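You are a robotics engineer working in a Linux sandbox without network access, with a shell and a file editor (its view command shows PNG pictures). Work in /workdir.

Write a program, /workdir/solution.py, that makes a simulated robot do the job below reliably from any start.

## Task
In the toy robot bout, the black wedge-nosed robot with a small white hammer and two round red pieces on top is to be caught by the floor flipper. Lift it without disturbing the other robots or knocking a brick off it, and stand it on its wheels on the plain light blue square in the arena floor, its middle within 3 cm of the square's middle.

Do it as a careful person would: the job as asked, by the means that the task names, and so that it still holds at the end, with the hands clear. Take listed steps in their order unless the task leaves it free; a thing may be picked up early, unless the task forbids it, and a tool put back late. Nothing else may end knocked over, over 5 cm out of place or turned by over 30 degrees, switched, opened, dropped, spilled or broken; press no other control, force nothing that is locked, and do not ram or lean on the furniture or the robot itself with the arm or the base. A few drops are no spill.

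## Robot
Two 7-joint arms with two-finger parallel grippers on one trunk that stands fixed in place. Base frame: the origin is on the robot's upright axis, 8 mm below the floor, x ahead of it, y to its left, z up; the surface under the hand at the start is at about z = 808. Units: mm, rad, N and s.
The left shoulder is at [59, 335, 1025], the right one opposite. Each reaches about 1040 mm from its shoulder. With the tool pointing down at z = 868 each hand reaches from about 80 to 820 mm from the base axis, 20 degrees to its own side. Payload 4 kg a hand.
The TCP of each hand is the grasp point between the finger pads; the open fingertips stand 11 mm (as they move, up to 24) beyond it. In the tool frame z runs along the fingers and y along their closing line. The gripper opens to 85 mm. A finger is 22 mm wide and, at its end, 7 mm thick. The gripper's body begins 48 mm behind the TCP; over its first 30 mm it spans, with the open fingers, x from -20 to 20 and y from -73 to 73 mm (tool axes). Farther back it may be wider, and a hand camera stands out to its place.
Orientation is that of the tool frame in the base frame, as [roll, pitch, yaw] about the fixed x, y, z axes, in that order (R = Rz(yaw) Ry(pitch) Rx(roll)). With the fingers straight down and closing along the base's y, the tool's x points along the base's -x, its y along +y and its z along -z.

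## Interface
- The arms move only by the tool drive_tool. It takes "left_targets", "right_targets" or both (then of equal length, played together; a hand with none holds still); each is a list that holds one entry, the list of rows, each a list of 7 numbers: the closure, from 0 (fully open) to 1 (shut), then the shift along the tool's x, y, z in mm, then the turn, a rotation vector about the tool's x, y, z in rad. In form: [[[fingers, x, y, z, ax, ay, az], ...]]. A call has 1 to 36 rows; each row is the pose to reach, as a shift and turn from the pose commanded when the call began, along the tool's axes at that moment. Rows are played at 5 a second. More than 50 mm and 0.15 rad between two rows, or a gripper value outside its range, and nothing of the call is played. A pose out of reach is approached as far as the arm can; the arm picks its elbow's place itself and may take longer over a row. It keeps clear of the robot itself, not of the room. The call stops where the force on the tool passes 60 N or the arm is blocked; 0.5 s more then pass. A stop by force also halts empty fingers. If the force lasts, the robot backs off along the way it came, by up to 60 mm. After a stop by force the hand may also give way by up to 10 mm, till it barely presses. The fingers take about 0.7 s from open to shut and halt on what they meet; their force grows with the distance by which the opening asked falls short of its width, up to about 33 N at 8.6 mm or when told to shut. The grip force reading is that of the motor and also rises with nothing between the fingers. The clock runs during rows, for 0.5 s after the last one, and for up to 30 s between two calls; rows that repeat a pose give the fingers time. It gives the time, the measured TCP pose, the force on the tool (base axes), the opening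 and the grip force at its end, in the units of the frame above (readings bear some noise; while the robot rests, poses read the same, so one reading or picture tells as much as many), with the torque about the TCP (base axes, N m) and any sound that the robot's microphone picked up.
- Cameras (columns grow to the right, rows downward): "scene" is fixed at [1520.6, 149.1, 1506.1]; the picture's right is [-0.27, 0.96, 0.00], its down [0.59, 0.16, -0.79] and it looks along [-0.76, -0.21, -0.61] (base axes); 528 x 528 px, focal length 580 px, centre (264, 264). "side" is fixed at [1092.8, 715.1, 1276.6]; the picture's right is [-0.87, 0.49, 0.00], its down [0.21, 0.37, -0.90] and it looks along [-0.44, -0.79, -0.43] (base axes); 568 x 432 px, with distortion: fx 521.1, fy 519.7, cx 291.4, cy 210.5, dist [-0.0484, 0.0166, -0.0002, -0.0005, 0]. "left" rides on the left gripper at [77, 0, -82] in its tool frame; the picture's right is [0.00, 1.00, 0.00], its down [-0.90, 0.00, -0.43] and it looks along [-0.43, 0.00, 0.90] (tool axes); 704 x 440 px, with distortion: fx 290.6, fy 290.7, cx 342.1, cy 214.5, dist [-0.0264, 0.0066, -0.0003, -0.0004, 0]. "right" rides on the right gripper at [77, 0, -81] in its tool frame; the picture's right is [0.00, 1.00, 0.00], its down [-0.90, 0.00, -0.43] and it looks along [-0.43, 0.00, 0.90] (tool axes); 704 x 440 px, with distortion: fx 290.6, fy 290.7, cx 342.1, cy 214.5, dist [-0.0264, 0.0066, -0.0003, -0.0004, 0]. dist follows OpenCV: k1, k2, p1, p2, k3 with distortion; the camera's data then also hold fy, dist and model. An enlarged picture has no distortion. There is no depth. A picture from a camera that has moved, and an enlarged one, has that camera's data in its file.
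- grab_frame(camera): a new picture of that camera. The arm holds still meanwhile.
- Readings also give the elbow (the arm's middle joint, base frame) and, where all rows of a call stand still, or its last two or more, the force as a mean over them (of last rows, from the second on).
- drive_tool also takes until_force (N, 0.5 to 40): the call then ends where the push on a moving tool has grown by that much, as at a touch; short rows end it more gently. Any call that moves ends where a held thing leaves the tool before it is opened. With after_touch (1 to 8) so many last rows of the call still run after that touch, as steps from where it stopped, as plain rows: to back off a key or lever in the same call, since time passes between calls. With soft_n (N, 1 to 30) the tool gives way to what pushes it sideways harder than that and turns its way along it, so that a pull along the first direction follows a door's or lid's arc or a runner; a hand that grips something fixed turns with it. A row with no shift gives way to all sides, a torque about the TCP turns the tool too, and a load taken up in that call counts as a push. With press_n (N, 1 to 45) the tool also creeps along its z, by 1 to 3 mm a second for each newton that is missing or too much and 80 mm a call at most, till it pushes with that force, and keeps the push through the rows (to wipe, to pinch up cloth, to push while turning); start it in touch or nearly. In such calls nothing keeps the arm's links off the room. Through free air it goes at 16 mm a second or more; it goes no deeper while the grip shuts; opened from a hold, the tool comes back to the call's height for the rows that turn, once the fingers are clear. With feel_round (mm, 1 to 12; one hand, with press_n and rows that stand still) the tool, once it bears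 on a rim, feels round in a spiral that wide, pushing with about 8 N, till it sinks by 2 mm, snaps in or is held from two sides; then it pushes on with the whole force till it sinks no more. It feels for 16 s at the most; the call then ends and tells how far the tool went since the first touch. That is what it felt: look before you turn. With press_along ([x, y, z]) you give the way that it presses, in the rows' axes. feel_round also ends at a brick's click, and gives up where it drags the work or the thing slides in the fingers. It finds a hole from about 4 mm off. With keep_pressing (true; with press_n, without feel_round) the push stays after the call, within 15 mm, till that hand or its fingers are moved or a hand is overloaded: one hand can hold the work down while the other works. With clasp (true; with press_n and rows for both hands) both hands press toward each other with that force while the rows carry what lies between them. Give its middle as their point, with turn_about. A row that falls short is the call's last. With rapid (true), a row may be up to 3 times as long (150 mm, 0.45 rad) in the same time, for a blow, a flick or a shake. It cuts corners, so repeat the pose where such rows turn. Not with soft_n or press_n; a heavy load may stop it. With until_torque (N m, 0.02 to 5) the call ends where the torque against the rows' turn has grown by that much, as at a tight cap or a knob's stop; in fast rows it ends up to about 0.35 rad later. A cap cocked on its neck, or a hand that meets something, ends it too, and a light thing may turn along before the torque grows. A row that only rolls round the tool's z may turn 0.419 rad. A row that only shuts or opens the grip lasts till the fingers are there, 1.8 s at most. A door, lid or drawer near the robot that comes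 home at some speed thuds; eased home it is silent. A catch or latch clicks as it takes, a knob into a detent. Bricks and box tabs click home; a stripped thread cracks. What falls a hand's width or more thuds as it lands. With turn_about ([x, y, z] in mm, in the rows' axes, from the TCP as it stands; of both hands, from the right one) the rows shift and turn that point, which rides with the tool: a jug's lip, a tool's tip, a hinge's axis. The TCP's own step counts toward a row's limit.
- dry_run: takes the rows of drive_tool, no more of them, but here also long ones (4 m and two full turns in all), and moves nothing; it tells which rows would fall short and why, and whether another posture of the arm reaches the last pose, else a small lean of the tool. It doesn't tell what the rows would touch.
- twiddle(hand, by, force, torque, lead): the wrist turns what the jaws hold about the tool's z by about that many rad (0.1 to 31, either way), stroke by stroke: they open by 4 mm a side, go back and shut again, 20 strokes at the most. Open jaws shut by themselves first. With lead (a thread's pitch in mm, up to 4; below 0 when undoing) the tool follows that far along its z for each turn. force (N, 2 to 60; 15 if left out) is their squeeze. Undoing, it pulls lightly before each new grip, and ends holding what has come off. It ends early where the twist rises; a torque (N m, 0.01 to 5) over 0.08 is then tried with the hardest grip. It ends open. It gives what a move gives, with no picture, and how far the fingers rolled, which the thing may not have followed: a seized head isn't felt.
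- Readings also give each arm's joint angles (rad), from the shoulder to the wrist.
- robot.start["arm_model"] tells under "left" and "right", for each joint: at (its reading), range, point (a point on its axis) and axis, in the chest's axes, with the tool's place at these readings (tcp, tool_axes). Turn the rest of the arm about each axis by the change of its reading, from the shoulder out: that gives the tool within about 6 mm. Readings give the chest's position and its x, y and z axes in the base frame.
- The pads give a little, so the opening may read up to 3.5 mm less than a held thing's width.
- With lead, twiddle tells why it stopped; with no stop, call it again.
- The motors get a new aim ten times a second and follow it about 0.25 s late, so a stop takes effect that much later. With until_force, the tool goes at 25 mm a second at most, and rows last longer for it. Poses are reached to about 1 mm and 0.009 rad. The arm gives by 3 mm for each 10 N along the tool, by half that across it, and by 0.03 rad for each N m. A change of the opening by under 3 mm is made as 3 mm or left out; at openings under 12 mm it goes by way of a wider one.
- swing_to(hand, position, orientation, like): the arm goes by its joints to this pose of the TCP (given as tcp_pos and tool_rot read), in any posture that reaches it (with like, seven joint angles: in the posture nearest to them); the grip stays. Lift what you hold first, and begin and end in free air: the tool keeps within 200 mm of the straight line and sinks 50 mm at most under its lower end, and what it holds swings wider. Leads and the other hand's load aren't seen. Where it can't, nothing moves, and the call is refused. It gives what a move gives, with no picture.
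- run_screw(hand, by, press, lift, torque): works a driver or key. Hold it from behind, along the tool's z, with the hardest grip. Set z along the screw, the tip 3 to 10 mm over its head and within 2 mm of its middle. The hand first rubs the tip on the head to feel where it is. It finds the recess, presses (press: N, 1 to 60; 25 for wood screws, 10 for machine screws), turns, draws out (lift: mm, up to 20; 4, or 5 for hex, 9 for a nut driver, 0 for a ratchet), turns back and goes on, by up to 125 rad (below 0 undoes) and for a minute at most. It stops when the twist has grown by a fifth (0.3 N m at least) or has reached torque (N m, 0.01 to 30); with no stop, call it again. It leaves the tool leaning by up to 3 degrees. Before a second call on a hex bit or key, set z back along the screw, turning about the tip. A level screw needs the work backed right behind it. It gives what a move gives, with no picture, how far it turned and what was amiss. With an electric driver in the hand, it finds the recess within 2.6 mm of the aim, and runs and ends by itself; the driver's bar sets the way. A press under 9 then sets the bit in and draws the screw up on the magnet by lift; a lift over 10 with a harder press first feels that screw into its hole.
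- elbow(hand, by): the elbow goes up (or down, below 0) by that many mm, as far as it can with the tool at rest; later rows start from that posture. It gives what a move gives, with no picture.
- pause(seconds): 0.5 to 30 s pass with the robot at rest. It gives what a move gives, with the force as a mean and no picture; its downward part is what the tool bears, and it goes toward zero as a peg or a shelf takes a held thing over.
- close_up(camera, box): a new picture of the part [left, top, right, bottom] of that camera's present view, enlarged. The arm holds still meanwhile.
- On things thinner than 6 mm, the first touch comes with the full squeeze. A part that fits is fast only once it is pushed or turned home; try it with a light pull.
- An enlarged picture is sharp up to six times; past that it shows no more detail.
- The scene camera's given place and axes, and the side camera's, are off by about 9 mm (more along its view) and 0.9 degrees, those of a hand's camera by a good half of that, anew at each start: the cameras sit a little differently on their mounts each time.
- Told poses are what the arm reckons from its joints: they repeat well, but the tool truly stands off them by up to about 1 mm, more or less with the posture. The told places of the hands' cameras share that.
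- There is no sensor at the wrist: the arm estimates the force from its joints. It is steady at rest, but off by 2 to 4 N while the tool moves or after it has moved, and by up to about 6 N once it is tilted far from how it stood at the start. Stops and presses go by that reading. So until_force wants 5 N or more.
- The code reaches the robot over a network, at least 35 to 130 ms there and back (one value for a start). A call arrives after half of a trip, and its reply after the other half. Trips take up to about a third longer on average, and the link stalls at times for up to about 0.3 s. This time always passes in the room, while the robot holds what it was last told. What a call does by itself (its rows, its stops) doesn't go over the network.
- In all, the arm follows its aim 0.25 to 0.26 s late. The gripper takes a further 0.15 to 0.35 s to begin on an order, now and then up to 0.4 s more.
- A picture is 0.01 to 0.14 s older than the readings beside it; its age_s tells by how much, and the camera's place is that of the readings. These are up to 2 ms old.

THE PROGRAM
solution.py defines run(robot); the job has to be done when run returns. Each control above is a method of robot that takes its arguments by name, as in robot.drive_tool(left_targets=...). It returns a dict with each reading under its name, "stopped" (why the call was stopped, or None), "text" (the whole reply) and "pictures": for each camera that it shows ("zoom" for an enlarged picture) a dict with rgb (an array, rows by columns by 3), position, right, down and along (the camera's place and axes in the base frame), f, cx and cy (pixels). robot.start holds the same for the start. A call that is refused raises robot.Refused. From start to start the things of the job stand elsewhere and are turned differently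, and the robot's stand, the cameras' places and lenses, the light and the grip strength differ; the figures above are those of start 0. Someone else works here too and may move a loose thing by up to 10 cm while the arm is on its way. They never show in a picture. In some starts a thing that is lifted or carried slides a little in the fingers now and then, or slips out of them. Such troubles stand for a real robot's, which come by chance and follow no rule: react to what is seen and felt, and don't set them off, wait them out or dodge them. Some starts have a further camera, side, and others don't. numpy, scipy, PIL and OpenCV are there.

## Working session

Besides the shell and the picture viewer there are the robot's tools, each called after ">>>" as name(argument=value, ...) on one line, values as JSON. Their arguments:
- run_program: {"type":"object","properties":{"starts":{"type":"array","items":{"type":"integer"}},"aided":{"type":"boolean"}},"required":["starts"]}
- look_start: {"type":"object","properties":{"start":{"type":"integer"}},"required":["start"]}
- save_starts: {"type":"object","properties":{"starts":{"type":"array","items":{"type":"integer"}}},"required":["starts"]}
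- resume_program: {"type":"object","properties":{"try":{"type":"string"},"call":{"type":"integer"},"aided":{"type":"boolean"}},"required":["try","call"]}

Start 0 reads:
t: 0.0
left_tcp_pos: [511.8, 183.8, 1035.4]
left_tool_rot: [-3.14, 0.0, -3.139]
left_contact_force: [0.0, 0.0, 0.0]
left_torque: [0.0, 0.0, 0.0]
left_gripper_width: 85.1
left_gripper_force: 0.1
left_joint angles: [-0.122, 0.503, -0.716, 1.356, 0.326, 1.401, 2.553]
left_elbow: [257.0, 361.1, 1396.2]
right_tcp_pos: [402.5, -657.2, 1041.3]
right_tool_rot: [3.141, -0.002, -3.142]
right_contact_force: [0.0, 0.0, 0.0]
right_torque: [0.0, 0.0, 0.0]
right_gripper_width: 85.1
right_gripper_force: 0.0
right_joint angles: [-0.539, 0.41, 0.349, 1.372, -0.138, 1.386, -2.255]
right_elbow: [203.0, -422.0, 1410.0]
chest position: [-0.1, 0.2, 1025.0]
chest axes: [[1.0, 0.0002, 0.0], [-0.0002, 1.0, 0.0], [0.0, 0.0, 1.0]]
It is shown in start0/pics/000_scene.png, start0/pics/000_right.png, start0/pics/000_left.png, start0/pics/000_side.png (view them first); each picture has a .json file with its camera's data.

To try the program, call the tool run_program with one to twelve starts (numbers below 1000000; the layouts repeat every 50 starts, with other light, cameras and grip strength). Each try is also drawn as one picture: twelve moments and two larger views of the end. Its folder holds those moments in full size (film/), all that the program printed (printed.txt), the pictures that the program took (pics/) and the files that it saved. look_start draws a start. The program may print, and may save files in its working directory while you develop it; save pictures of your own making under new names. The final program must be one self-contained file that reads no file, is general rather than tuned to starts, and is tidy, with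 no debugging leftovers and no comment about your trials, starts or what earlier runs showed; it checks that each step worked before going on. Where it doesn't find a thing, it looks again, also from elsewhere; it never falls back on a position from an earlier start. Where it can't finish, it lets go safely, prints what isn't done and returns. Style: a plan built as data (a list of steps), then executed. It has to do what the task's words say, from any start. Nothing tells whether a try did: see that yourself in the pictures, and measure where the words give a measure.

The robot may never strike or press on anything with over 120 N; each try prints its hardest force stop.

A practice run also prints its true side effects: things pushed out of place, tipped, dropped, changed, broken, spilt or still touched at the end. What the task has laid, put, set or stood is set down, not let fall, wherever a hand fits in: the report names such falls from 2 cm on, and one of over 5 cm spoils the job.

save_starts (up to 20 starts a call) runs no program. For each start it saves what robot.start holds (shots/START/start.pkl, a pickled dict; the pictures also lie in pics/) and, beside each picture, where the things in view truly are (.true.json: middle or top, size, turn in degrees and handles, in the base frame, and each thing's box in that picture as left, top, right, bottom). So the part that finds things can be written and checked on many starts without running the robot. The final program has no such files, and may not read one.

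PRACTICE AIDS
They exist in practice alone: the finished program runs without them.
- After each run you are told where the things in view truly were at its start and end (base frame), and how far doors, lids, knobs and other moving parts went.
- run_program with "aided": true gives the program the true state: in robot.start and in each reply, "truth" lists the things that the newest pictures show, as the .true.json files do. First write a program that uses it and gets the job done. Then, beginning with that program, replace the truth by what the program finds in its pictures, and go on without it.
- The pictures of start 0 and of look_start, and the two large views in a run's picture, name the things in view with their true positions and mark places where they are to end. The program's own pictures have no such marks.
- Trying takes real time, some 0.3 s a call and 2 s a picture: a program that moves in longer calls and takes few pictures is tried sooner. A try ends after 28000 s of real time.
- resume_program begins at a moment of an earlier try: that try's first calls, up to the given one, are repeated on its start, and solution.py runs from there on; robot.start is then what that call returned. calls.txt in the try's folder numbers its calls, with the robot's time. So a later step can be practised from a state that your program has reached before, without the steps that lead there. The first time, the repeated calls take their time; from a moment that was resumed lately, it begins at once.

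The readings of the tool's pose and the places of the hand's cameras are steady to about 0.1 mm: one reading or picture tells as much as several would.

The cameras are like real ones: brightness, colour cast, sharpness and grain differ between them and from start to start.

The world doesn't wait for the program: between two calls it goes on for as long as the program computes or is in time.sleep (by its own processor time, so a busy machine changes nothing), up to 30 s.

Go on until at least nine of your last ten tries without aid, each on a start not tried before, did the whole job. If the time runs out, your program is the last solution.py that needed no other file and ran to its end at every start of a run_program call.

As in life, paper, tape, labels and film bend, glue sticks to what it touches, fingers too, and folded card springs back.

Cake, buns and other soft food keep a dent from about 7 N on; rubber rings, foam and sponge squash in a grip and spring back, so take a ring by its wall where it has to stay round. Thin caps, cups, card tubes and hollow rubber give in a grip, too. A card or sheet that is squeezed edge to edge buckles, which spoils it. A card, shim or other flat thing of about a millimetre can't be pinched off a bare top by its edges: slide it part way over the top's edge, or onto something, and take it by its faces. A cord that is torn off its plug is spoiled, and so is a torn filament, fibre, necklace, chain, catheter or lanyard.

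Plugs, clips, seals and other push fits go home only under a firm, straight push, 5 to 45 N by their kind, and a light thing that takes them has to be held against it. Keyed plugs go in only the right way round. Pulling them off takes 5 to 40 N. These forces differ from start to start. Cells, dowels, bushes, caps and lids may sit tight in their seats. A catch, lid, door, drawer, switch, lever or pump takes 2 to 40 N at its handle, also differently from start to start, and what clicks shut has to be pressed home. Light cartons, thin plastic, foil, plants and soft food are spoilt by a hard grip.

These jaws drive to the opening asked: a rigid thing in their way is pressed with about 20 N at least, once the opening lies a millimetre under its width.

```bash
cd /workdir; ls -laR . | head -50; for f in start0/pics/*.json; do echo $f; cat $f; echo; done; nproc; free -g
```

```text
.:
total 16
drwxr-xr-x  4 agent agent 4096 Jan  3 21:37 .
drwxr-xr-x 22 root  root  4096 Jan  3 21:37 ..
drwxr-xr-x  2 agent agent 4096 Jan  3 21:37 pics
drwxr-xr-x  3 agent agent 4096 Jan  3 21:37 start0

./pics:
total 8
drwxr-xr-x 2 agent agent 4096 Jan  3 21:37 .
drwxr-xr-x 4 agent agent 4096 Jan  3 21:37 ..

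./start0:
total 12
drwxr-xr-x 3 agent agent 4096 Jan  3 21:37 .
drwxr-xr-x 4 agent agent 4096 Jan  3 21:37 ..
drwxr-xr-x 2 agent agent 4096 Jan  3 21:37 pics

./start0/pics:
total 1628
drwxr-xr-x 2 agent agent   4096 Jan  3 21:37 .
drwxr-xr-x 3 agent agent   4096 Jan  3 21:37 ..
-rw-r--r-- 1 agent agent    275 Jan  1  1970 000_left.json
-rw-r--r-- 1 agent agent 363136 Jan  1  1970 000_left.png
-rw-r--r-- 1 agent agent    275 Jan  1  1970 000_right.json
-rw-r--r-- 1 agent agent 449427 Jan  1  1970 000_right.png
-rw-r--r-- 1 agent agent    196 Jan  1  1970 000_scene.json
-rw-r--r-- 1 agent agent 429348 Jan  1  1970 000_scene.png
-rw-r--r-- 1 agent agent    277 Jan  1  1970 000_side.json
-rw-r--r-- 1 agent agent 396107 Jan  1  1970 000_side.png
start0/pics/000_left.json
{"position": [434.7, 185.0, 1115.5], "right": [-0.0008, 1.0, -0.0024], "down": [0.9027, 0.0017, 0.4305], "along": [0.4305, -0.0019, -0.9027], "f": 290.6, "cx": 342.1, "cy": 214.5, "fy": 290.7, "dist": [-0.0264, 0.0066, -0.0003, -0.0004, 0], "model": "radial", "age_s": 0.053}
start0/pics/000_right.json
{"position": [324.7, -658.0, 1121.7], "right": [0.0006, 1.0, -0.0018], "down": [0.9036, 0.0001, 0.4283], "along": [0.4283, -0.0019, -0.9036], "f": 290.6, "cx": 342.1, "cy": 214.5, "fy": 290.7, "dist": [-0.0264, 0.0066, -0.0003, -0.0004, 0], "model": "radial", "age_s": 0.022}
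start0/pics/000_scene.json
{"position": [1520.6, 149.1, 1506.1], "right": [-0.2654, 0.9641, 0.0], "down": [0.5922, 0.163, -0.7892], "along": [-0.7608, -0.2095, -0.6142], "f": 579.5, "cx": 264.0, "cy": 264.0, "age_s": 0.104}
start0/pics/000_side.json
{"position": [1092.8, 715.1, 1276.6], "right": [-0.8709, 0.4915, 0.0], "down": [0.2103, 0.3726, -0.9038], "along": [-0.4443, -0.7871, -0.4279], "f": 521.1, "cx": 291.4, "cy": 210.5, "fy": 519.7, "dist": [-0.0484, 0.0166, -0.0002, -0.0005, 0], "model": "radial", "age_s": 0.077}
2
               total        used        free      shared  buff/cache   available
Mem:               3           0           3           0           0           3
Swap:              0           0           0
```

View /workdir/start0/pics/000_scene.png

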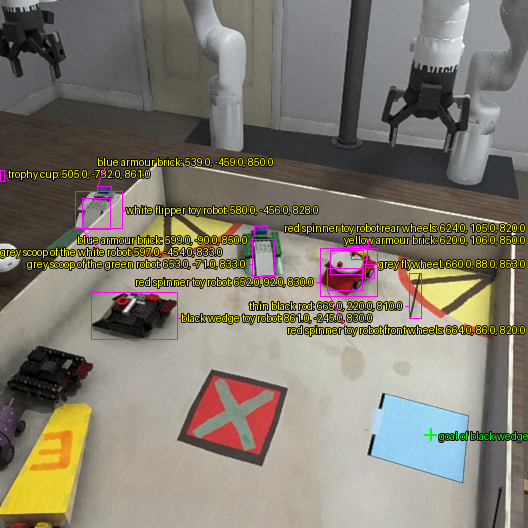

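View /workdir/start0/pics/000_side.png

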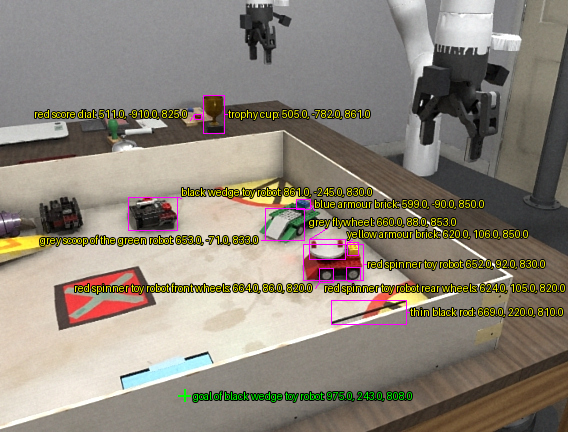

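View /workdir/start0/pics/000_left.png

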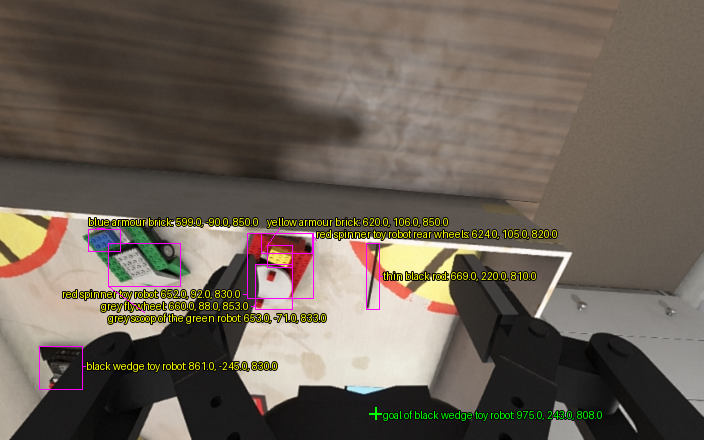

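View /workdir/start0/pics/000_right.png

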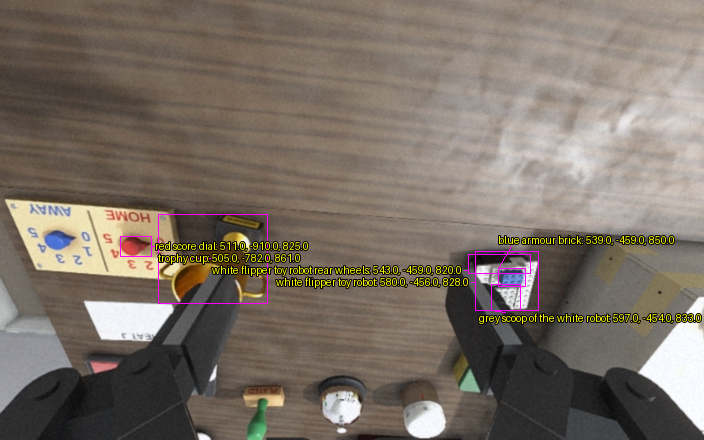

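>>> save_starts(starts=[0,1,2,3,4,5,6,7,8,9,10,11,12,13,14,15,16,17,18,19])

```text
shots/0: start.pkl, pics/000_scene.true.json, pics/000_right.true.json, pics/000_left.true.json, pics/000_side.true.json
shots/1: start.pkl, pics/000_scene.true.json, pics/000_right.true.json, pics/000_left.true.json, pics/000_side.true.json
shots/2: start.pkl, pics/000_scene.true.json, pics/000_right.true.json, pics/000_left.true.json, pics/000_side.true.json
shots/3: start.pkl, pics/000_scene.true.json, pics/000_right.true.json, pics/000_left.true.json, pics/000_side.true.json
shots/4: start.pkl, pics/000_scene.true.json, pics/000_right.true.json, pics/000_left.true.json, pics/000_side.true.json
shots/5: start.pkl, pics/000_scene.true.json, pics/000_right.true.json, pics/000_left.true.json, pics/000_side.true.json
shots/6: start.pkl, pics/000_scene.true.json, pics/000_right.true.json, pics/000_left.true.json, pics/000_side.true.json
shots/7: start.pkl, pics/000_scene.true.json, pics/000_right.true.json, pics/000_left.true.json, pics/000_side.true.json
shots/8: start.pkl, pics/000_scene.true.json, pics/000_right.true.json, pics/000_left.true.json, pics/000_side.true.json
shots/9: start.pkl, pics/000_scene.true.json, pics/000_right.true.json, pics/000_left.true.json, pics/000_side.true.json
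shots/10: start.pkl, pics/000_scene.true.json, pics/000_right.true.json, pics/000_left.true.json, pics/000_side.true.json
shots/11: start.pkl, pics/000_scene.true.json, pics/000_right.true.json, pics/000_left.true.json, pics/000_side.true.json
shots/12: start.pkl, pics/000_scene.true.json, pics/000_right.true.json, pics/000_left.true.json, pics/000_side.true.json
shots/13: start.pkl, pics/000_scene.true.json, pics/000_right.true.json, pics/000_left.true.json, pics/000_side.true.json
shots/14: start.pkl, pics/000_scene.true.json, pics/000_right.true.json, pics/000_left.true.json, pics/000_side.true.json
shots/15: start.pkl, pics/000_scene.true.json, pics/000_right.true.json, pics/000_left.true.json, pics/000_side.true.json
shots/16: start.pkl, pics/000_scene.true.json, pics/000_right.true.json, pics/000_left.true.json, pics/000_side.true.json
shots/17: start.pkl, pics/000_scene.true.json, pics/000_right.true.json, pics/000_left.true.json, pics/000_side.true.json
shots/18: start.pkl, pics/000_scene.true.json, pics/000_right.true.json, pics/000_left.true.json, pics/000_side.true.json
shots/19: start.pkl, pics/000_scene.true.json, pics/000_right.true.json, pics/000_left.true.json, pics/000_side.true.json
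```

>>> look_start(start=1)

```text
t: 0.0
left_tcp_pos: [485.1, 245.7, 1038.3]
left_tool_rot: [3.14, 0.002, -3.141]
left_contact_force: [0.0, 0.0, 0.0]
left_torque: [0.0, 0.0, 0.0]
left_gripper_width: 85.1
left_gripper_force: 0.0
left_joint angles: [-0.485, 0.52, -1.1, 1.487, 0.468, 1.417, 2.51]
left_elbow: [236.9, 432.9, 1393.0]
right_tcp_pos: [428.3, -628.4, 1041.5]
right_tool_rot: [-3.142, -0.002, -3.141]
right_contact_force: [0.0, 0.0, 0.0]
right_torque: [0.0, 0.0, 0.0]
right_gripper_width: 85.1
right_gripper_force: 0.1
right_joint angles: [-0.415, 0.415, 0.417, 1.372, -0.166, 1.389, -2.311]
right_elbow: [215.1, -404.9, 1408.9]
chest position: [0.1, 0.1, 1024.8]
chest axes: [[1.0, 0.0, 0.0], [0.0, 1.0, 0.0], [0.0, 0.0, 1.0]]
pictures: runs/002_start1/pics/000_scene.png, runs/002_start1/pics/000_right.png, runs/002_start1/pics/000_left.png, runs/002_start1/pics/000_side.png
```

>>> save_starts(starts=[20,21,22,23,24,25,26,27,28,29])

```text
shots/20: start.pkl, pics/000_scene.true.json, pics/000_right.true.json, pics/000_left.true.json, pics/000_side.true.json
shots/21: start.pkl, pics/000_scene.true.json, pics/000_right.true.json, pics/000_left.true.json, pics/000_side.true.json
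shots/22: start.pkl, pics/000_scene.true.json, pics/000_right.true.json, pics/000_left.true.json, pics/000_side.true.json
shots/23: start.pkl, pics/000_scene.true.json, pics/000_right.true.json, pics/000_left.true.json, pics/000_side.true.json
shots/24: start.pkl, pics/000_scene.true.json, pics/000_right.true.json, pics/000_left.true.json, pics/000_side.true.json
shots/25: start.pkl, pics/000_scene.true.json, pics/000_right.true.json, pics/000_left.true.json, pics/000_side.true.json
shots/26: start.pkl, pics/000_scene.true.json, pics/000_right.true.json, pics/000_left.true.json, pics/000_side.true.json
shots/27: start.pkl, pics/000_scene.true.json, pics/000_right.true.json, pics/000_left.true.json, pics/000_side.true.json
shots/28: start.pkl, pics/000_scene.true.json, pics/000_right.true.json, pics/000_left.true.json, pics/000_side.true.json
shots/29: start.pkl, pics/000_scene.true.json, pics/000_right.true.json, pics/000_left.true.json, pics/000_side.true.json
```

```bash
cd /workdir; cat shots/0/pics/000_scene.true.json; echo; python3 -c "
import pickle
d=pickle.load(open('shots/0/start.pkl','rb'))
for k,v in d.items():
    if k=='pictures':
        for c,p in v.items(): print(c,{kk:(vv if kk!='rgb' else vv.shape) for kk,vv in p.items()})
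    else: print(k,repr(v))
"; python3 -c "import cv2,scipy,numpy,sys;print(cv2.__version__,scipy.__version__,numpy.__version__,sys.version)"; pip list 2>/dev/null
```

```text
{"time_s": 0.0, "things": [{"name": "black wedge toy robot", "centre": [861.0, -245.0, 830.0], "size": [130.0, 76.0, 42.0], "yaw": -94.0, "tilt": 0, "foot_top_z": [809.0, 851.0], "box": [91, 292, 177, 339]}, {"name": "blue floor flipper square", "top": [975.0, 243.0, 808.0], "size": [122.0, 113.0], "yaw": -95.0}, {"name": "yellow armour brick", "centre": [620.0, 106.0, 850.0], "size": [16.0, 24.0, 11.0], "yaw": -25.0, "tilt": 0, "foot_top_z": [845.0, 856.0], "box": [351, 246, 367, 259]}, {"name": "grey flywheel", "centre": [660.0, 88.0, 853.0], "handles": [[680.0, 78.0, 861.0]], "moves": "turns", "axis": [0.0, 0.0, 1.0], "pivot": [660.0, 88.0, 851.0], "now": 0.0, "shut_open": [0.0, 360.0], "box": [330, 250, 363, 274]}, {"name": "trophy cup", "centre": [505.0, -782.0, 861.0], "size": [103.0, 62.0, 105.0], "yaw": -105.0, "tilt": 0, "foot_top_z": [808.0, 914.0], "box": [0, 170, 4, 181]}, {"name": "red spinner toy robot rear wheels", "centre": [624.0, 105.0, 820.0], "moves": "turns", "axis": [0.42, 0.91, 0.0], "pivot": [624.0, 105.0, 820.0], "now": 0.0, "shut_open": [0.0, 360.0], "box": [365, 267, 374, 278]}, {"name": "red spinner toy robot", "centre": [652.0, 92.0, 830.0], "size": [90.0, 72.0, 38.0], "yaw": -25.0, "tilt": 0, "foot_top_z": [810.0, 849.0], "box": [320, 248, 377, 296]}, {"name": "thin black rod", "centre": [669.0, 220.0, 810.0], "size": [4.0, 130.0, 4.0], "yaw": -95.0, "tilt": 11, "foot_top_z": [808.0, 813.0], "box": [409, 273, 421, 318]}, {"name": "red spinner toy robot front wheels", "centre": [664.0, 86.0, 820.0], "moves": "turns", "axis": [0.42, 0.91, 0.0], "pivot": [664.0, 86.0, 820.0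], "now": 0.0, "shut_open": [0.0, 360.0], "box": [327, 268, 362, 290]}, {"name": "blue armour brick", "centre": [539.0, -459.0, 850.0], "size": [16.0, 24.0, 11.0], "yaw": 5.0, "tilt": 0, "foot_top_z": [845.0, 856.0], "box": [97, 186, 111, 195]}, {"name": "white flipper toy robot rear wheels", "centre": [543.0, -459.0, 820.0], "moves": "turns", "axis": [-0.09, 1.0, 0.0], "pivot": [543.0, -459.0, 820.0], "now": -0.0, "shut_open": [0.0, 360.0]}, {"name": "white flipper toy robot", "centre": [580.0, -456.0, 828.0], "size": [102.0, 72.0, 34.0], "yaw": 5.0, "tilt": 0, "foot_top_z": [810.0, 845.0], "box": [75, 191, 122, 228]}, {"name": "blue armour brick", "centre": [599.0, -90.0, 850.0], "size": [16.0, 24.0, 11.0], "yaw": 20.0, "tilt": 0, "foot_top_z": [845.0, 856.0], "box": [254, 226, 267, 235]}, {"name": "grey scoop of the white robot", "centre": [597.0, -454.0, 833.0], "handles": [[614.0, -453.0, 832.0]], "moves": "turns", "axis": [0.09, -1.0, 0.0], "pivot": [561.0, -457.0, 839.0], "now": -0.0, "shut_open": [0.0, 70.0], "box": [82, 198, 110, 229]}, {"name": "red score dial", "centre": [511.0, -910.0, 825.0], "handles": [[511.0, -913.0, 827.0]], "moves": "turns", "axis": [0.0, 0.0, -1.0], "pivot": [511.0, -913.0, 821.0], "now": 0.0, "shut_open": [0.0, 200.0]}, {"name": "grey scoop of the green robot", "centre": [653.0, -71.0, 833.0], "handles": [[669.0, -65.0, 832.0]], "moves": "turns", "axis": [0.34, -0.94, 0.0], "pivot": [620.0, -83.0, 839.0], "now": -0.0, "shut_open": [0.0, 70.0], "box": [252, 239, 274, 276]}]}
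stopped None
text 't: 0.0\nleft_tcp_pos: [511.8, 183.8, 1035.4]\nleft_tool_rot: [-3.14, 0.0, -3.139]\nleft_contact_force: [0.0, 0.0, 0.0]\nleft_torque: [0.0, 0.0, 0.0]\nleft_gripper_width: 85.1\nleft_gripper_force: 0.1\nleft_joint angles: [-0.122, 0.503, -0.716, 1.356, 0.326, 1.401, 2.553]\nleft_elbow: [257.0, 361.1, 1396.2]\nright_tcp_pos: [402.5, -657.2, 1041.3]\nright_tool_rot: [3.141, -0.002, -3.142]\nright_contact_force: [0.0, 0.0, 0.0]\nright_torque: [0.0, 0.0, 0.0]\nright_gripper_width: 85.1\nright_gripper_force: 0.0\nright_joint angles: [-0.539, 0.41, 0.349, 1.372, -0.138, 1.386, -2.255]\nright_elbow: [203.0, -422.0, 1410.0]\nchest position: [-0.1, 0.2, 1025.0]\nchest axes: [[1.0, 0.0002, 0.0], [-0.0002, 1.0, 0.0], [0.0, 0.0, 1.0]]'
t 0.0
left_tcp_pos [511.8, 183.8, 1035.4]
left_tool_rot [-3.14, 0.0, -3.139]
left_contact_force [0.0, 0.0, 0.0]
left_torque [0.0, 0.0, 0.0]
left_gripper_width 85.1
left_gripper_force 0.1
left_joint angles [-0.122, 0.503, -0.716, 1.356, 0.326, 1.401, 2.553]
left_elbow [257.0, 361.1, 1396.2]
right_tcp_pos [402.5, -657.2, 1041.3]
right_tool_rot [3.141, -0.002, -3.142]
right_contact_force [0.0, 0.0, 0.0]
right_torque [0.0, 0.0, 0.0]
right_gripper_width 85.1
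right_gripper_force 0.0
right_joint angles [-0.539, 0.41, 0.349, 1.372, -0.138, 1.386, -2.255]
right_elbow [203.0, -422.0, 1410.0]
chest position [-0.1, 0.2, 1025.0]
chest axes [[1.0, 0.0002, 0.0], [-0.0002, 1.0, 0.0], [0.0, 0.0, 1.0]]
scene {'position': array([1520.6,  149.1, 1506.1]), 'right': array([-0.2654,  0.9641,  0.    ]), 'down': array([ 0.5922,  0.163 , -0.7892]), 'along': array([-0.7608, -0.2095, -0.6142]), 'f': 579.5, 'cx': 264.0, 'cy': 264.0, 'age_s': 0.104, 'rgb': (528, 528, 3)}
right {'position': array([ 324.7, -658. , 1121.7]), 'right': array([ 6.0e-04,  1.0e+00, -1.8e-03]), 'down': array([9.036e-01, 1.000e-04, 4.283e-01]), 'along': array([ 0.4283, -0.0019, -0.9036]), 'f': 290.6, 'cx': 342.1, 'cy': 214.5, 'fy': 290.7, 'dist': array([-0.0264,  0.0066, -0.0003, -0.0004,  0.    ]), 'model': 'radial', 'age_s': 0.022, 'rgb': (440, 704, 3)}
left {'position': array([ 434.7,  185. , 1115.5]), 'right': array([-8.0e-04,  1.0e+00, -2.4e-03]), 'down': array([0.9027, 0.0017, 0.4305]), 'along': array([ 0.4305, -0.0019, -0.9027]), 'f': 290.6, 'cx': 342.1, 'cy': 214.5, 'fy': 290.7, 'dist': array([-0.0264,  0.0066, -0.0003, -0.0004,  0.    ]), 'model': 'radial', 'age_s': 0.053, 'rgb': (440, 704, 3)}
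side {'position': array([1092.8,  715.1, 1276.6]), 'right': array([-0.8709,  0.4915,  0.    ]), 'down': array([ 0.2103,  0.3726, -0.9038]), 'along': array([-0.4443, -0.7871, -0.4279]), 'f': 521.1, 'cx': 291.4, 'cy': 210.5, 'fy': 519.7, 'dist': array([-0.0484,  0.0166, -0.0002, -0.0005,  0.    ]), 'model': 'radial', 'age_s': 0.077, 'rgb': (432, 568, 3)}
arm_model {'left': {'at': [-0.12217, 0.50231, -0.71646, 1.35595, 0.32585, 1.4008, 2.55394], 'range': [[-3.05433, 3.05433], [-2.19911, 2.19911], [-3.05433, 3.05433], [0.03491, 2.53073], [-3.05433, 3.05433], [-2.04204, 2.04204], [-3.05433, 3.05433]], 'point': [[60.0, 330.0, -128.4], [59.3, 335.3, 0.0], [159.1, 354.0, 184.4], [256.6, 361.1, 370.8], [424.7, 242.2, 337.8], [511.6, 184.2, 320.0], [511.6, 183.9, 152.6]], 'axis': [[0.0, 0.0, -1.0], [-0.1219, 0.9925, 0.0], [0.4779, 0.0587, 0.8764], [0.4794, 0.8187, -0.3162], [0.8211, -0.5456, -0.1679], [0.5534, 0.8329, -0.0006], [0.0008, -0.0013, -1.0]], 'slides': [False, False, False, False, False, False, False], 'tcp': [511.7, 183.7, 10.5], 'tool_axes': [[-1.0, -0.0013, -0.0008], [-0.0013, 1.0, -0.0013], [0.0008, -0.0013, -1.0]]}, 'right': {'at': [-0.53896, 0.40963, 0.34907, 1.37183, -0.13806, 1.38492, -2.25479], 'range': [[-3.05433, 3.05433], [-2.19911, 2.19911], [-3.05433, 3.05433], [0.03491, 2.53073], [-3.05433, 3.05433], [-2.04204, 2.04204], [-3.05433, 3.05433]], 'point': [[60.0, -330.0, -128.4], [57.2, -334.6, 0.0], [125.9, -383.1, 193.0], [202.6, -422.0, 385.1], [336.7, -576.6, 345.5], [402.6, -657.2, 325.9], [402.5, -657.1, 158.4]], 'axis': [[0.0, 0.0, 1.0], [0.5132, 0.8583, 0.0], [-0.3418, 0.2044, -0.9173], [0.7516, 0.6455, -0.1362], [-0.6206, 0.7618, 0.1855], [0.7752, 0.6318, -0.001], [0.0013, 0.0001, 1.0]], 'slides': [False, False, False, False, False, False, False], 'tcp':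 [402.4, -657.1, 16.4], 'tool_axes': [[-1.0, 0.0002, 0.0013], [0.0002, 1.0, -0.0001], [-0.0013, -0.0001, -1.0]]}}
4.12.0 1.16.1 2.3.5 3.13.15 (main, Aug  5 2026, 12:25:43) [GCC 15.3.0]
```

```bash
cd /workdir; cat > show_truth.py <<'E'
import json,glob,pickle,sys,numpy as np
for s in sorted(int(x.split('/')[1]) for x in glob.glob('shots/*')):
    T={}
    for f in glob.glob(f'shots/{s}/pics/*.true.json'):
        for t in json.load(open(f))['things']: T[t['name']]=t
    d=pickle.load(open(f'shots/{s}/start.pkl','rb'))
    w=T.get('black wedge toy robot'); g=T.get('blue floor flipper square')
    print(s,w and (w['centre'],w['size'],w['yaw'],w['tilt']),g and (g['top'],g['size'],g['yaw']),np.round(d['left_tcp_pos']),np.round(d['right_tcp_pos']),d['pictures']['scene']['position'],d['pictures']['scene']['rgb'].shape,d['pictures']['left']['rgb'].shape,list(d['pictures']))
E
python3 show_truth.py
python3 -c "
import pickle,numpy as np
from PIL import Image
for k in range(2):
    ims=[pickle.load(open(f'shots/{s}/start.pkl','rb'))['pictures']['scene']['rgb'] for s in range(9*k,9*k+9)]
    Image.fromarray(np.vstack([np.hstack(ims[i*3:i*3+3]) for i in range(3)])).save(f'pics/m{k}.png')
"
```

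```text
0 ([861.0, -245.0, 830.0], [130.0, 76.0, 42.0], -94.0, 0) ([975.0, 243.0, 808.0], [122.0, 113.0], -95.0) [ 512.  184. 1035.] [ 402. -657. 1041.] [1520.6  149.1 1506.1] (528, 528, 3) (440, 704, 3) ['scene', 'right', 'left', 'side']
1 ([901.0, -179.0, 829.0], [130.0, 76.0, 42.0], -90.0, 0) ([931.0, 321.0, 807.0], [122.0, 113.0], -91.0) [ 485.  246. 1038.] [ 428. -628. 1042.] [1197.7  299.1 1762.2] (528, 528, 3) (440, 704, 3) ['scene', 'right', 'left', 'side']
2 ([851.0, -308.0, 829.0], [130.0, 76.0, 42.0], -94.0, 0) ([984.0, 221.0, 807.0], [122.0, 113.0], -95.0) [ 520.  161. 1033.] [ 300. -582. 1072.] [1012.3  418.3 1742.2] (528, 528, 3) (440, 704, 3) ['scene', 'right', 'left', 'side']
3 ([974.0, -190.0, 825.0], [130.0, 76.0, 42.0], -82.0, 0) ([910.0, 261.0, 803.0], [122.0, 113.0], -83.0) [ 420.  189. 1118.] [ 430. -165. 1108.] [1354.7  -66.  1534.4] (528, 528, 3) (440, 704, 3) ['scene', 'right', 'left', 'side']
4 ([862.0, -39.0, 820.0], [130.0, 76.0, 42.0], -85.0, 0) ([910.0, 448.0, 798.0], [122.0, 113.0], -86.0) [ 396.  234. 1126.] [ 446. -112. 1057.] [1405.2  328.5 1380.3] (528, 528, 3) (440, 704, 3) ['scene', 'right', 'left', 'side']
5 ([981.0, -270.0, 825.0], [130.0, 76.0, 42.0], -83.0, 0) ([936.0, 196.0, 803.0], [122.0, 113.0], -84.0) [ 506.  199. 1044.] [ 493. -229. 1041.] [ 821.1 -694.3 1528.1] (528, 528, 3) (440, 704, 3) ['scene', 'right', 'left', 'side']
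6 ([903.0, -281.0, 816.0], [130.0, 76.0, 42.0], -93.0, 0) ([971.0, 233.0, 794.0], [122.0, 113.0], -94.0) [ 432.  157. 1059.] [ 427. -172. 1089.] [1382.7  -29.3 1506.3] (528, 528, 3) (440, 704, 3) ['scene', 'right', 'left', 'side']
7 ([819.0, -131.0, 815.0], [130.0, 76.0, 42.0], -89.0, 0) ([902.0, 382.0, 793.0], [122.0, 113.0], -90.0) [ 454.  299. 1079.] [ 518. -163. 1042.] [1334.6  -19.4 1479.7] (528, 528, 3) (440, 704, 3) ['scene', 'right', 'left', 'side']
8 ([982.0, -285.0, 818.0], [130.0, 76.0, 42.0], -83.0, 0) ([946.0, 237.0, 796.0], [122.0, 113.0], -84.0) [ 409.  209. 1090.] [ 416. -195. 1108.] [1319.  -193.3 1596.3] (528, 528, 3) (440, 704, 3) ['scene', 'right', 'left', 'side']
9 ([917.0, -344.0, 831.0], [130.0, 76.0, 42.0], -95.0, 0) ([983.0, 183.0, 809.0], [122.0, 113.0], -96.0) [ 432.  158. 1087.] [ 471. -272. 1097.] [1222.7 -251.9 1672.2] (528, 528, 3) (440, 704, 3) ['scene', 'right', 'left', 'side']
10 ([864.0, -149.0, 823.0], [130.0, 76.0, 42.0], -85.0, 0) ([897.0, 380.0, 801.0], [122.0, 113.0], -86.0) [ 404.  219. 1088.] [ 443. -609. 1046.] [1465.6  229.4 1574.2] (528, 528, 3) (440, 704, 3) ['scene', 'right', 'left', 'side']
11 ([860.0, -143.0, 820.0], [130.0, 76.0, 42.0], -92.0, 0) ([922.0, 324.0, 798.0], [122.0, 113.0], -93.0) [ 474.  264. 1067.] [ 429. -166. 1100.] [1201.2  200.5 1638.5] (528, 528, 3) (440, 704, 3) ['scene', 'right', 'left', 'side']
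12 ([930.0, -283.0, 827.0], [130.0, 76.0, 42.0], -93.0, 0) ([966.0, 240.0, 805.0], [122.0, 113.0], -94.0) [ 433.  157. 1115.] [ 396. -664. 1049.] [ 776.7  500.4 1718.7] (528, 528, 3) (440, 704, 3) ['scene', 'right', 'left', 'side']
13 ([848.0, -51.0, 820.0], [130.0, 76.0, 42.0], -86.0, 0) ([898.0, 442.0, 798.0], [122.0, 113.0], -87.0) [ 428.  334. 1078.] [ 469. -572. 1107.] [1097.  -494.1 1820.7] (528, 528, 3) (440, 704, 3) ['scene', 'right', 'left', 'side']
14 ([936.0, -114.0, 829.0], [130.0, 76.0, 42.0], -86.0, 0) ([902.0, 424.0, 807.0], [122.0, 113.0], -87.0) [ 394.  236. 1134.] [ 454. -594. 1033.] [1297.3 -128.5 1814. ] (528, 528, 3) (440, 704, 3) ['scene', 'right', 'left', 'side']
15 ([852.0, -116.0, 815.0], [130.0, 76.0, 42.0], -88.0, 0) ([905.0, 417.0, 793.0], [122.0, 113.0], -89.0) [ 432.  331. 1102.] [ 522. -152. 1036.] [1260.8   98.  1584.1] (528, 528, 3) (440, 704, 3) ['scene', 'right', 'left', 'side']
16 ([829.0, -175.0, 831.0], [130.0, 76.0, 42.0], -90.0, 0) ([934.0, 367.0, 809.0], [122.0, 113.0], -91.0) [ 494.  226. 1040.] [ 337. -542. 1063.] [1368.   459.1 1521.6] (528, 528, 3) (440, 704, 3) ['scene', 'right', 'left', 'side']
17 ([959.0, -253.0, 816.0], [130.0, 76.0, 42.0], -86.0, 0) ([944.0, 276.0, 794.0], [122.0, 113.0], -87.0) [ 497.  219. 1045.] [ 315. -567. 1096.] [1223.6  304.6 1699.9] (528, 528, 3) (440, 704, 3) ['scene', 'right', 'left', 'side']
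18 ([912.0, -91.0, 818.0], [130.0, 76.0, 42.0], -87.0, 0) ([918.0, 409.0, 796.0], [122.0, 113.0], -88.0) [ 406.  216. 1106.] [ 455. -593. 1080.] [1420.9 -272.3 1684.7] (528, 528, 3) (440, 704, 3) ['scene', 'right', 'left', 'side']
19 ([864.0, -304.0, 827.0], [130.0, 76.0, 42.0], -95.0, 0) ([992.0, 190.0, 805.0], [122.0, 113.0], -96.0) [ 432.  160. 1107.] [ 295. -585. 1053.] [1169.5  352.3 1676.6] (528, 528, 3) (440, 704, 3) ['scene', 'right', 'left', 'side']
20 ([977.0, -281.0, 821.0], [130.0, 76.0, 42.0], -83.0, 0) ([953.0, 234.0, 799.0], [122.0, 113.0], -84.0) [ 502.  208. 1058.] [ 479. -258. 1052.] [1186.2 -564.4 1496.2] (528, 528, 3) (440, 704, 3) ['scene', 'right', 'left', 'side']
21 ([904.0, -32.0, 815.0], [130.0, 76.0, 42.0], -84.0, 0) ([899.0, 447.0, 793.0], [122.0, 113.0], -85.0) [ 463.  285. 1084.] [ 455.  -66. 1058.] [1031.8 -329.6 1524.8] (528, 528, 3) (440, 704, 3) ['scene', 'right', 'left', 'side']
22 ([825.0, -143.0, 820.0], [130.0, 76.0, 42.0], -87.0, 0) ([899.0, 353.0, 798.0], [122.0, 113.0], -88.0) [ 485.  244. 1017.] [ 442. -612. 1066.] [1371.1  377.9 1566.2] (528, 528, 3) (440, 704, 3) ['scene', 'right', 'left', 'side']
23 ([936.0, -33.0, 830.0], [130.0, 76.0, 42.0], -83.0, 0) ([886.0, 497.0, 808.0], [122.0, 113.0], -84.0) [ 441.  317. 1091.] [ 476. -560. 1007.] [1075.6  808.4 1528.5] (528, 528, 3) (440, 704, 3) ['scene', 'right', 'left', 'side']
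24 ([918.0, -255.0, 817.0], [130.0, 76.0, 42.0], -94.0, 0) ([962.0, 254.0, 795.0], [122.0, 113.0], -95.0) [ 494.  228. 1038.] [ 422. -184. 1082.] [1262.4   17.7 1641.1] (528, 528, 3) (440, 704, 3) ['scene', 'right', 'left', 'side']
25 ([944.0, -58.0, 830.0], [130.0, 76.0, 42.0], -83.0, 0) ([899.0, 471.0, 808.0], [122.0, 113.0], -84.0) [ 444.  314. 1129.] [ 446. -109. 1045.] [1343.2  520.4 1463.3] (528, 528, 3) (440, 704, 3) ['scene', 'right', 'left', 'side']
26 ([908.0, -86.0, 813.0], [130.0, 76.0, 42.0], -83.0, 0) ([900.0, 415.0, 791.0], [122.0, 113.0], -84.0) [ 462.  286. 1101.] [ 457. -589. 1055.] [1037.9 -549.8 1804. ] (528, 528, 3) (440, 704, 3) ['scene', 'right', 'left', 'side']
27 ([891.0, -148.0, 817.0], [130.0, 76.0, 42.0], -88.0, 0) ([933.0, 337.0, 795.0], [122.0, 113.0], -89.0) [ 525.  343. 1021.] [ 336. -543. 1116.] [1495.7 -124.9 1566.9] (528, 528, 3) (440, 704, 3) ['scene', 'right', 'left', 'side']
28 ([853.0, -194.0, 816.0], [130.0, 76.0, 42.0], -90.0, 0) ([929.0, 308.0, 794.0], [122.0, 113.0], -91.0) [ 418.  191. 1090.] [ 420. -185. 1119.] [ 774.6  538.2 1645.7] (528, 528, 3) (440, 704, 3) ['scene', 'right', 'left', 'side']
29 ([885.0, -244.0, 828.0], [130.0, 76.0, 42.0], -90.0, 0) ([937.0, 295.0, 806.0], [122.0, 113.0], -91.0) [ 427.  171. 1083.] [ 432. -158. 1070.] [1348.9  224.2 1509.6] (528, 528, 3) (440, 704, 3) ['scene', 'right', 'left', 'side']
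```

View /workdir/pics/m0.png

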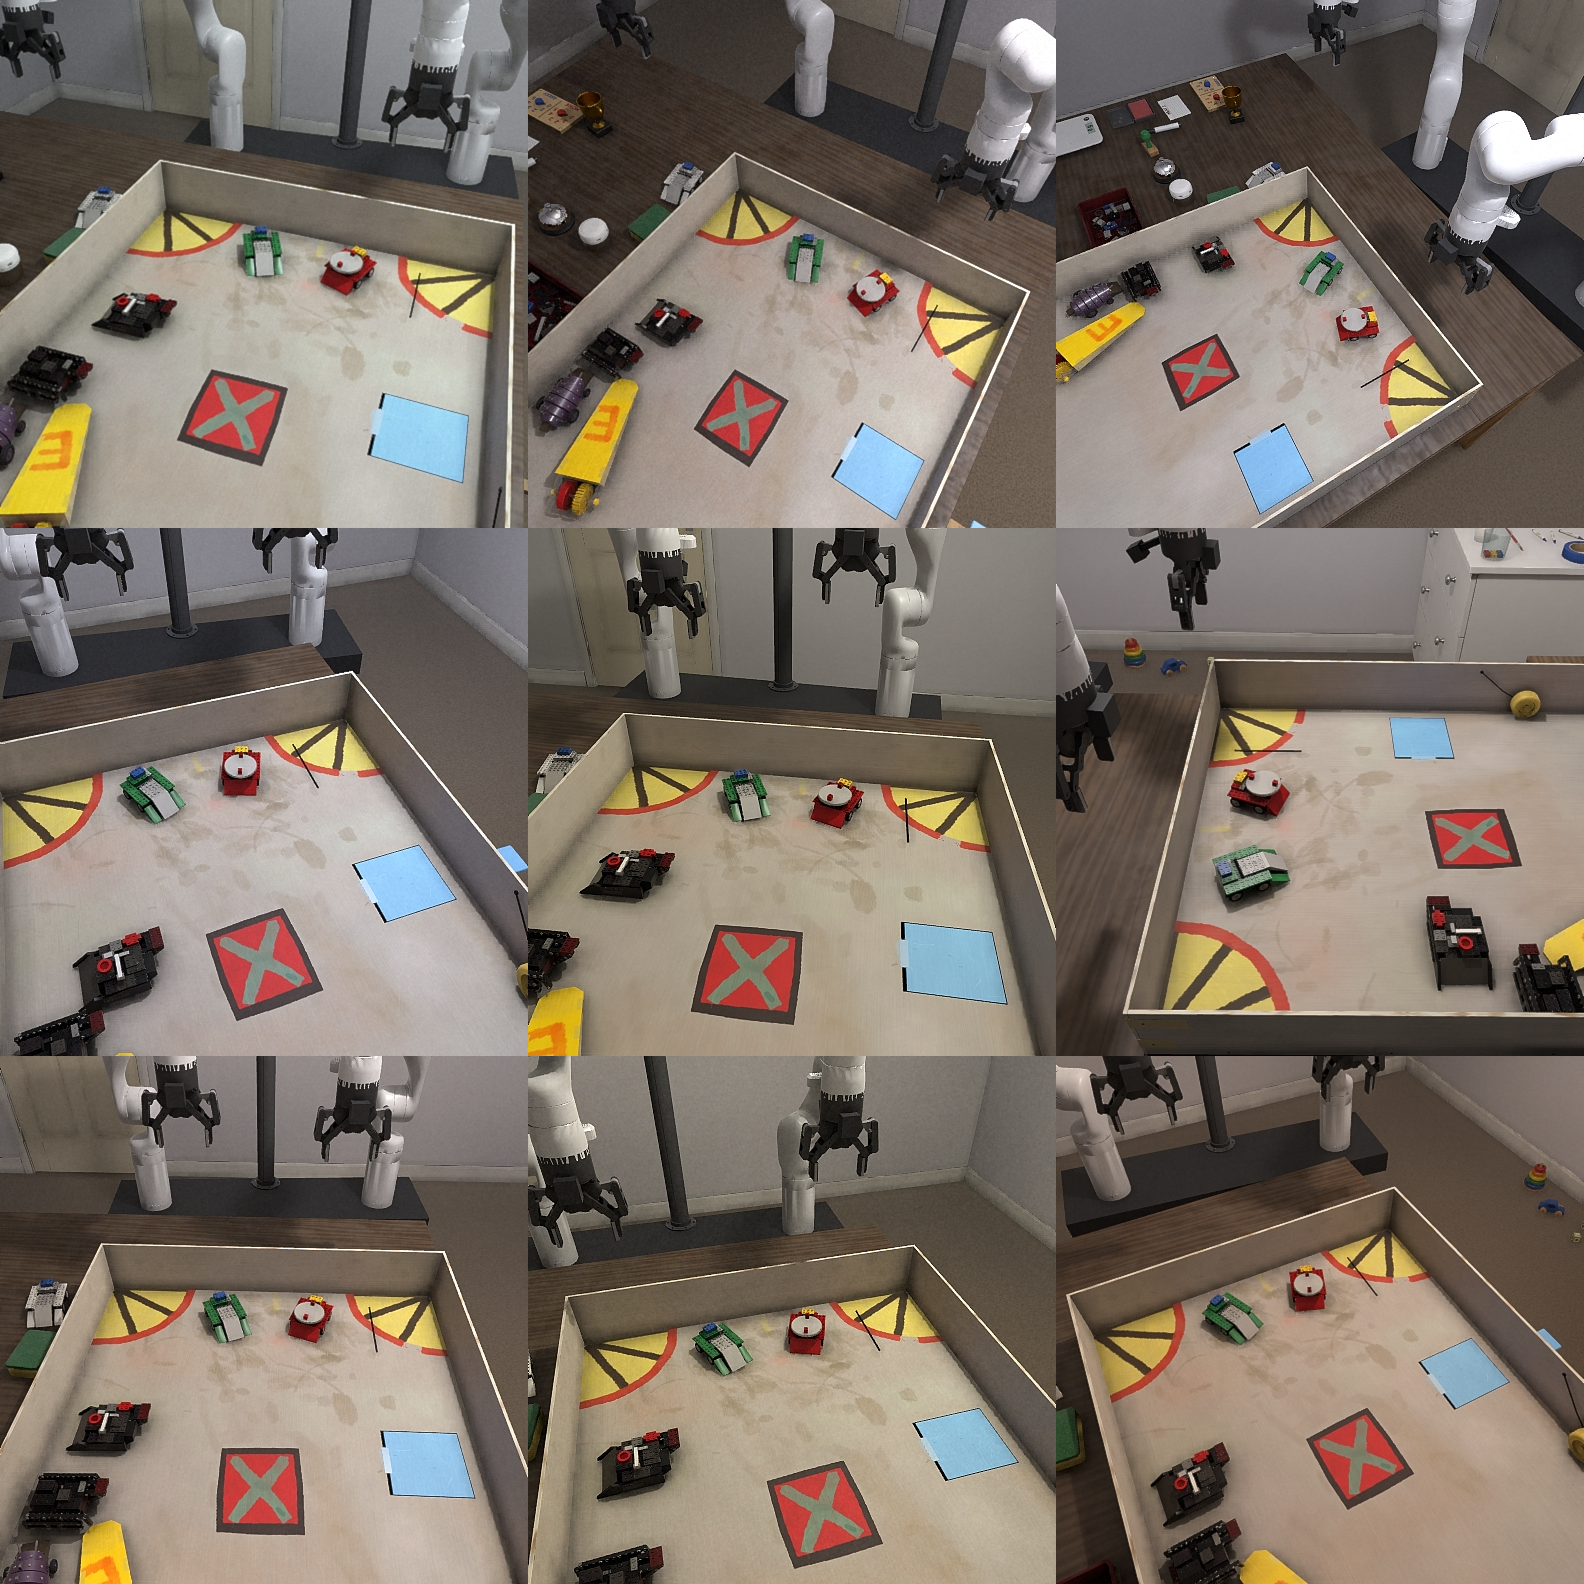

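```bash
cd /workdir; python3 -c "
import json,glob
T={}
for f in glob.glob('shots/*/pics/*.true.json'):
    for t in json.load(open(f))['things']: T.setdefault(t['name'],[]).append((f,t))
for k,v in T.items(): print(k,len(v),v[0][0][:9],{a:b for a,b in v[0][1].items() if a not in ('name','box')})
"
cat > solution.py <<'E'
import numpy as np
def proj(p,P):
    d=np.array(P)-p['position']; z=d@p['along']
    return p['cx']+p['f']*(d@p['right'])/z, p['cy']+p['f']*(d@p['down'])/z
def run(robot):
    w=[t for t in robot.start['truth'] if t['name'].startswith('black wedge')][0] if isinstance(robot.start['truth'],list) else None
    print(type(robot.start['truth']), w)
    for cam in ('scene','side'):
        if cam not in robot.start['pictures']: continue
        u,v=proj(robot.start['pictures'][cam],w['centre'])
        h=55 if cam=='scene' else 45
        r=robot.close_up(camera=cam,box=[int(u-h),int(v-h),int(u+h),int(v+h)])
        print(r['text']); print({k:(v if k!='rgb' else v.shape) for k,v in r['pictures']['zoom'].items()})
E
```

```text
black wedge toy robot 120 shots/3/p {'centre': [974.0, -190.0, 825.0], 'size': [130.0, 76.0, 42.0], 'yaw': -82.0, 'tilt': 0, 'foot_top_z': [804.0, 846.0]}
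blue floor flipper square 120 shots/3/p {'top': [910.0, 261.0, 803.0], 'size': [122.0, 113.0], 'yaw': -83.0}
blue armour brick 232 shots/3/p {'centre': [612.0, -143.0, 845.0], 'size': [16.0, 24.0, 11.0], 'yaw': 32.0, 'tilt': 0, 'foot_top_z': [839.0, 850.0]}
green flipper toy robot rear wheels 88 shots/3/p {'centre': [616.0, -141.0, 815.0], 'moves': 'turns', 'axis': [-0.53, 0.85, 0.0], 'pivot': [616.0, -141.0, 815.0], 'now': -0.0, 'shut_open': [0.0, 360.0]}
yellow armour brick 120 shots/3/p {'centre': [592.0, 54.0, 845.0], 'size': [16.0, 24.0, 11.0], 'yaw': -13.0, 'tilt': 0, 'foot_top_z': [839.0, 850.0]}
green flipper toy robot 92 shots/3/p {'centre': [647.0, -121.0, 822.0], 'size': [102.0, 72.0, 34.0], 'yaw': 32.0, 'tilt': 0, 'foot_top_z': [805.0, 839.0]}
grey scoop of the green robot 96 shots/3/p {'centre': [661.0, -112.0, 828.0], 'handles': [[676.0, -103.0, 827.0]], 'moves': 'turns', 'axis': [0.53, -0.85, 0.0], 'pivot': [631.0, -131.0, 834.0], 'now': -0.0, 'shut_open': [0.0, 70.0]}
thin black rod 104 shots/3/p {'centre': [616.0, 175.0, 805.0], 'size': [4.0, 130.0, 4.0], 'yaw': -83.0, 'tilt': 11, 'foot_top_z': [803.0, 807.0]}
green flipper toy robot front wheels 76 shots/3/p {'centre': [653.0, -118.0, 815.0], 'moves': 'turns', 'axis': [-0.53, 0.85, 0.0], 'pivot': [653.0, -118.0, 815.0], 'now': -0.0, 'shut_open': [0.0, 360.0]}
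grey flywheel 120 shots/3/p {'centre': [635.0, 44.0, 847.0], 'handles': [[656.0, 39.0, 856.0]], 'moves': 'turns', 'axis': [0.0, 0.0, 1.0], 'pivot': [635.0, 44.0, 846.0], 'now': 0.0, 'shut_open': [0.0, 360.0]}
red spinner toy robot rear wheels 120 shots/3/p {'centre': [596.0, 53.0, 815.0], 'moves': 'turns', 'axis': [0.23, 0.97, 0.0], 'pivot': [596.0, 53.0, 815.0], 'now': 0.0, 'shut_open': [0.0, 360.0]}
red spinner toy robot 116 shots/3/p {'centre': [626.0, 46.0, 824.0], 'size': [90.0, 72.0, 38.0], 'yaw': -13.0, 'tilt': 0, 'foot_top_z': [805.0, 844.0]}
red spinner toy robot front wheels 100 shots/3/p {'centre': [639.0, 43.0, 815.0], 'moves': 'turns', 'axis': [0.23, 0.97, 0.0], 'pivot': [639.0, 43.0, 815.0], 'now': 0.0, 'shut_open': [0.0, 360.0]}
trophy cup 52 shots/23/ {'centre': [613.0, -597.0, 861.0], 'size': [103.0, 62.0, 105.0], 'yaw': -94.0, 'tilt': 0, 'foot_top_z': [808.0, 913.0]}
red score dial 36 shots/23/ {'centre': [643.0, -722.0, 825.0], 'handles': [[644.0, -724.0, 827.0]], 'moves': 'turns', 'axis': [0.0, 0.0, -1.0], 'pivot': [644.0, -724.0, 821.0], 'now': 0.0, 'shut_open': [0.0, 200.0]}
blue score dial 8 shots/23/ {'centre': [652.0, -813.0, 825.0], 'handles': [[653.0, -815.0, 827.0]], 'moves': 'turns', 'axis': [0.0, 0.0, -1.0], 'pivot': [653.0, -815.0, 821.0], 'now': 0.0, 'shut_open': [0.0, 200.0]}
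white flipper toy robot rear wheels 112 shots/23/ {'centre': [591.0, -273.0, 820.0], 'moves': 'turns', 'axis': [-0.27, 0.96, 0.0], 'pivot': [591.0, -273.0, 820.0], 'now': -0.0, 'shut_open': [0.0, 360.0]}
white flipper toy robot 96 shots/5/p {'centre': [688.0, -567.0, 822.0], 'size': [102.0, 72.0, 34.0], 'yaw': 16.0, 'tilt': 0, 'foot_top_z': [805.0, 839.0]}
grey scoop of the white robot 48 shots/26/ {'centre': [657.0, -340.0, 815.0], 'handles': [[674.0, -335.0, 815.0]], 'moves': 'turns', 'axis': [0.27, -0.96, 0.0], 'pivot': [623.0, -350.0, 822.0], 'now': -0.0, 'shut_open': [0.0, 70.0]}
white flipper toy robot front wheels 32 shots/25/ {'centre': [647.0, -286.0, 819.0], 'moves': 'turns', 'axis': [-0.27, 0.96, 0.0], 'pivot': [647.0, -286.0, 819.0], 'now': -0.0, 'shut_open': [0.0, 360.0]}
sponge 4 shots/15/ {'centre': [724.0, -288.0, 810.0], 'corners': [[771.0, -261.0, 797.0], [681.0, -255.0, 797.0], [677.0, -315.0, 797.0], [767.0, -321.0, 810.0]], 'top_z': 825.0}
```

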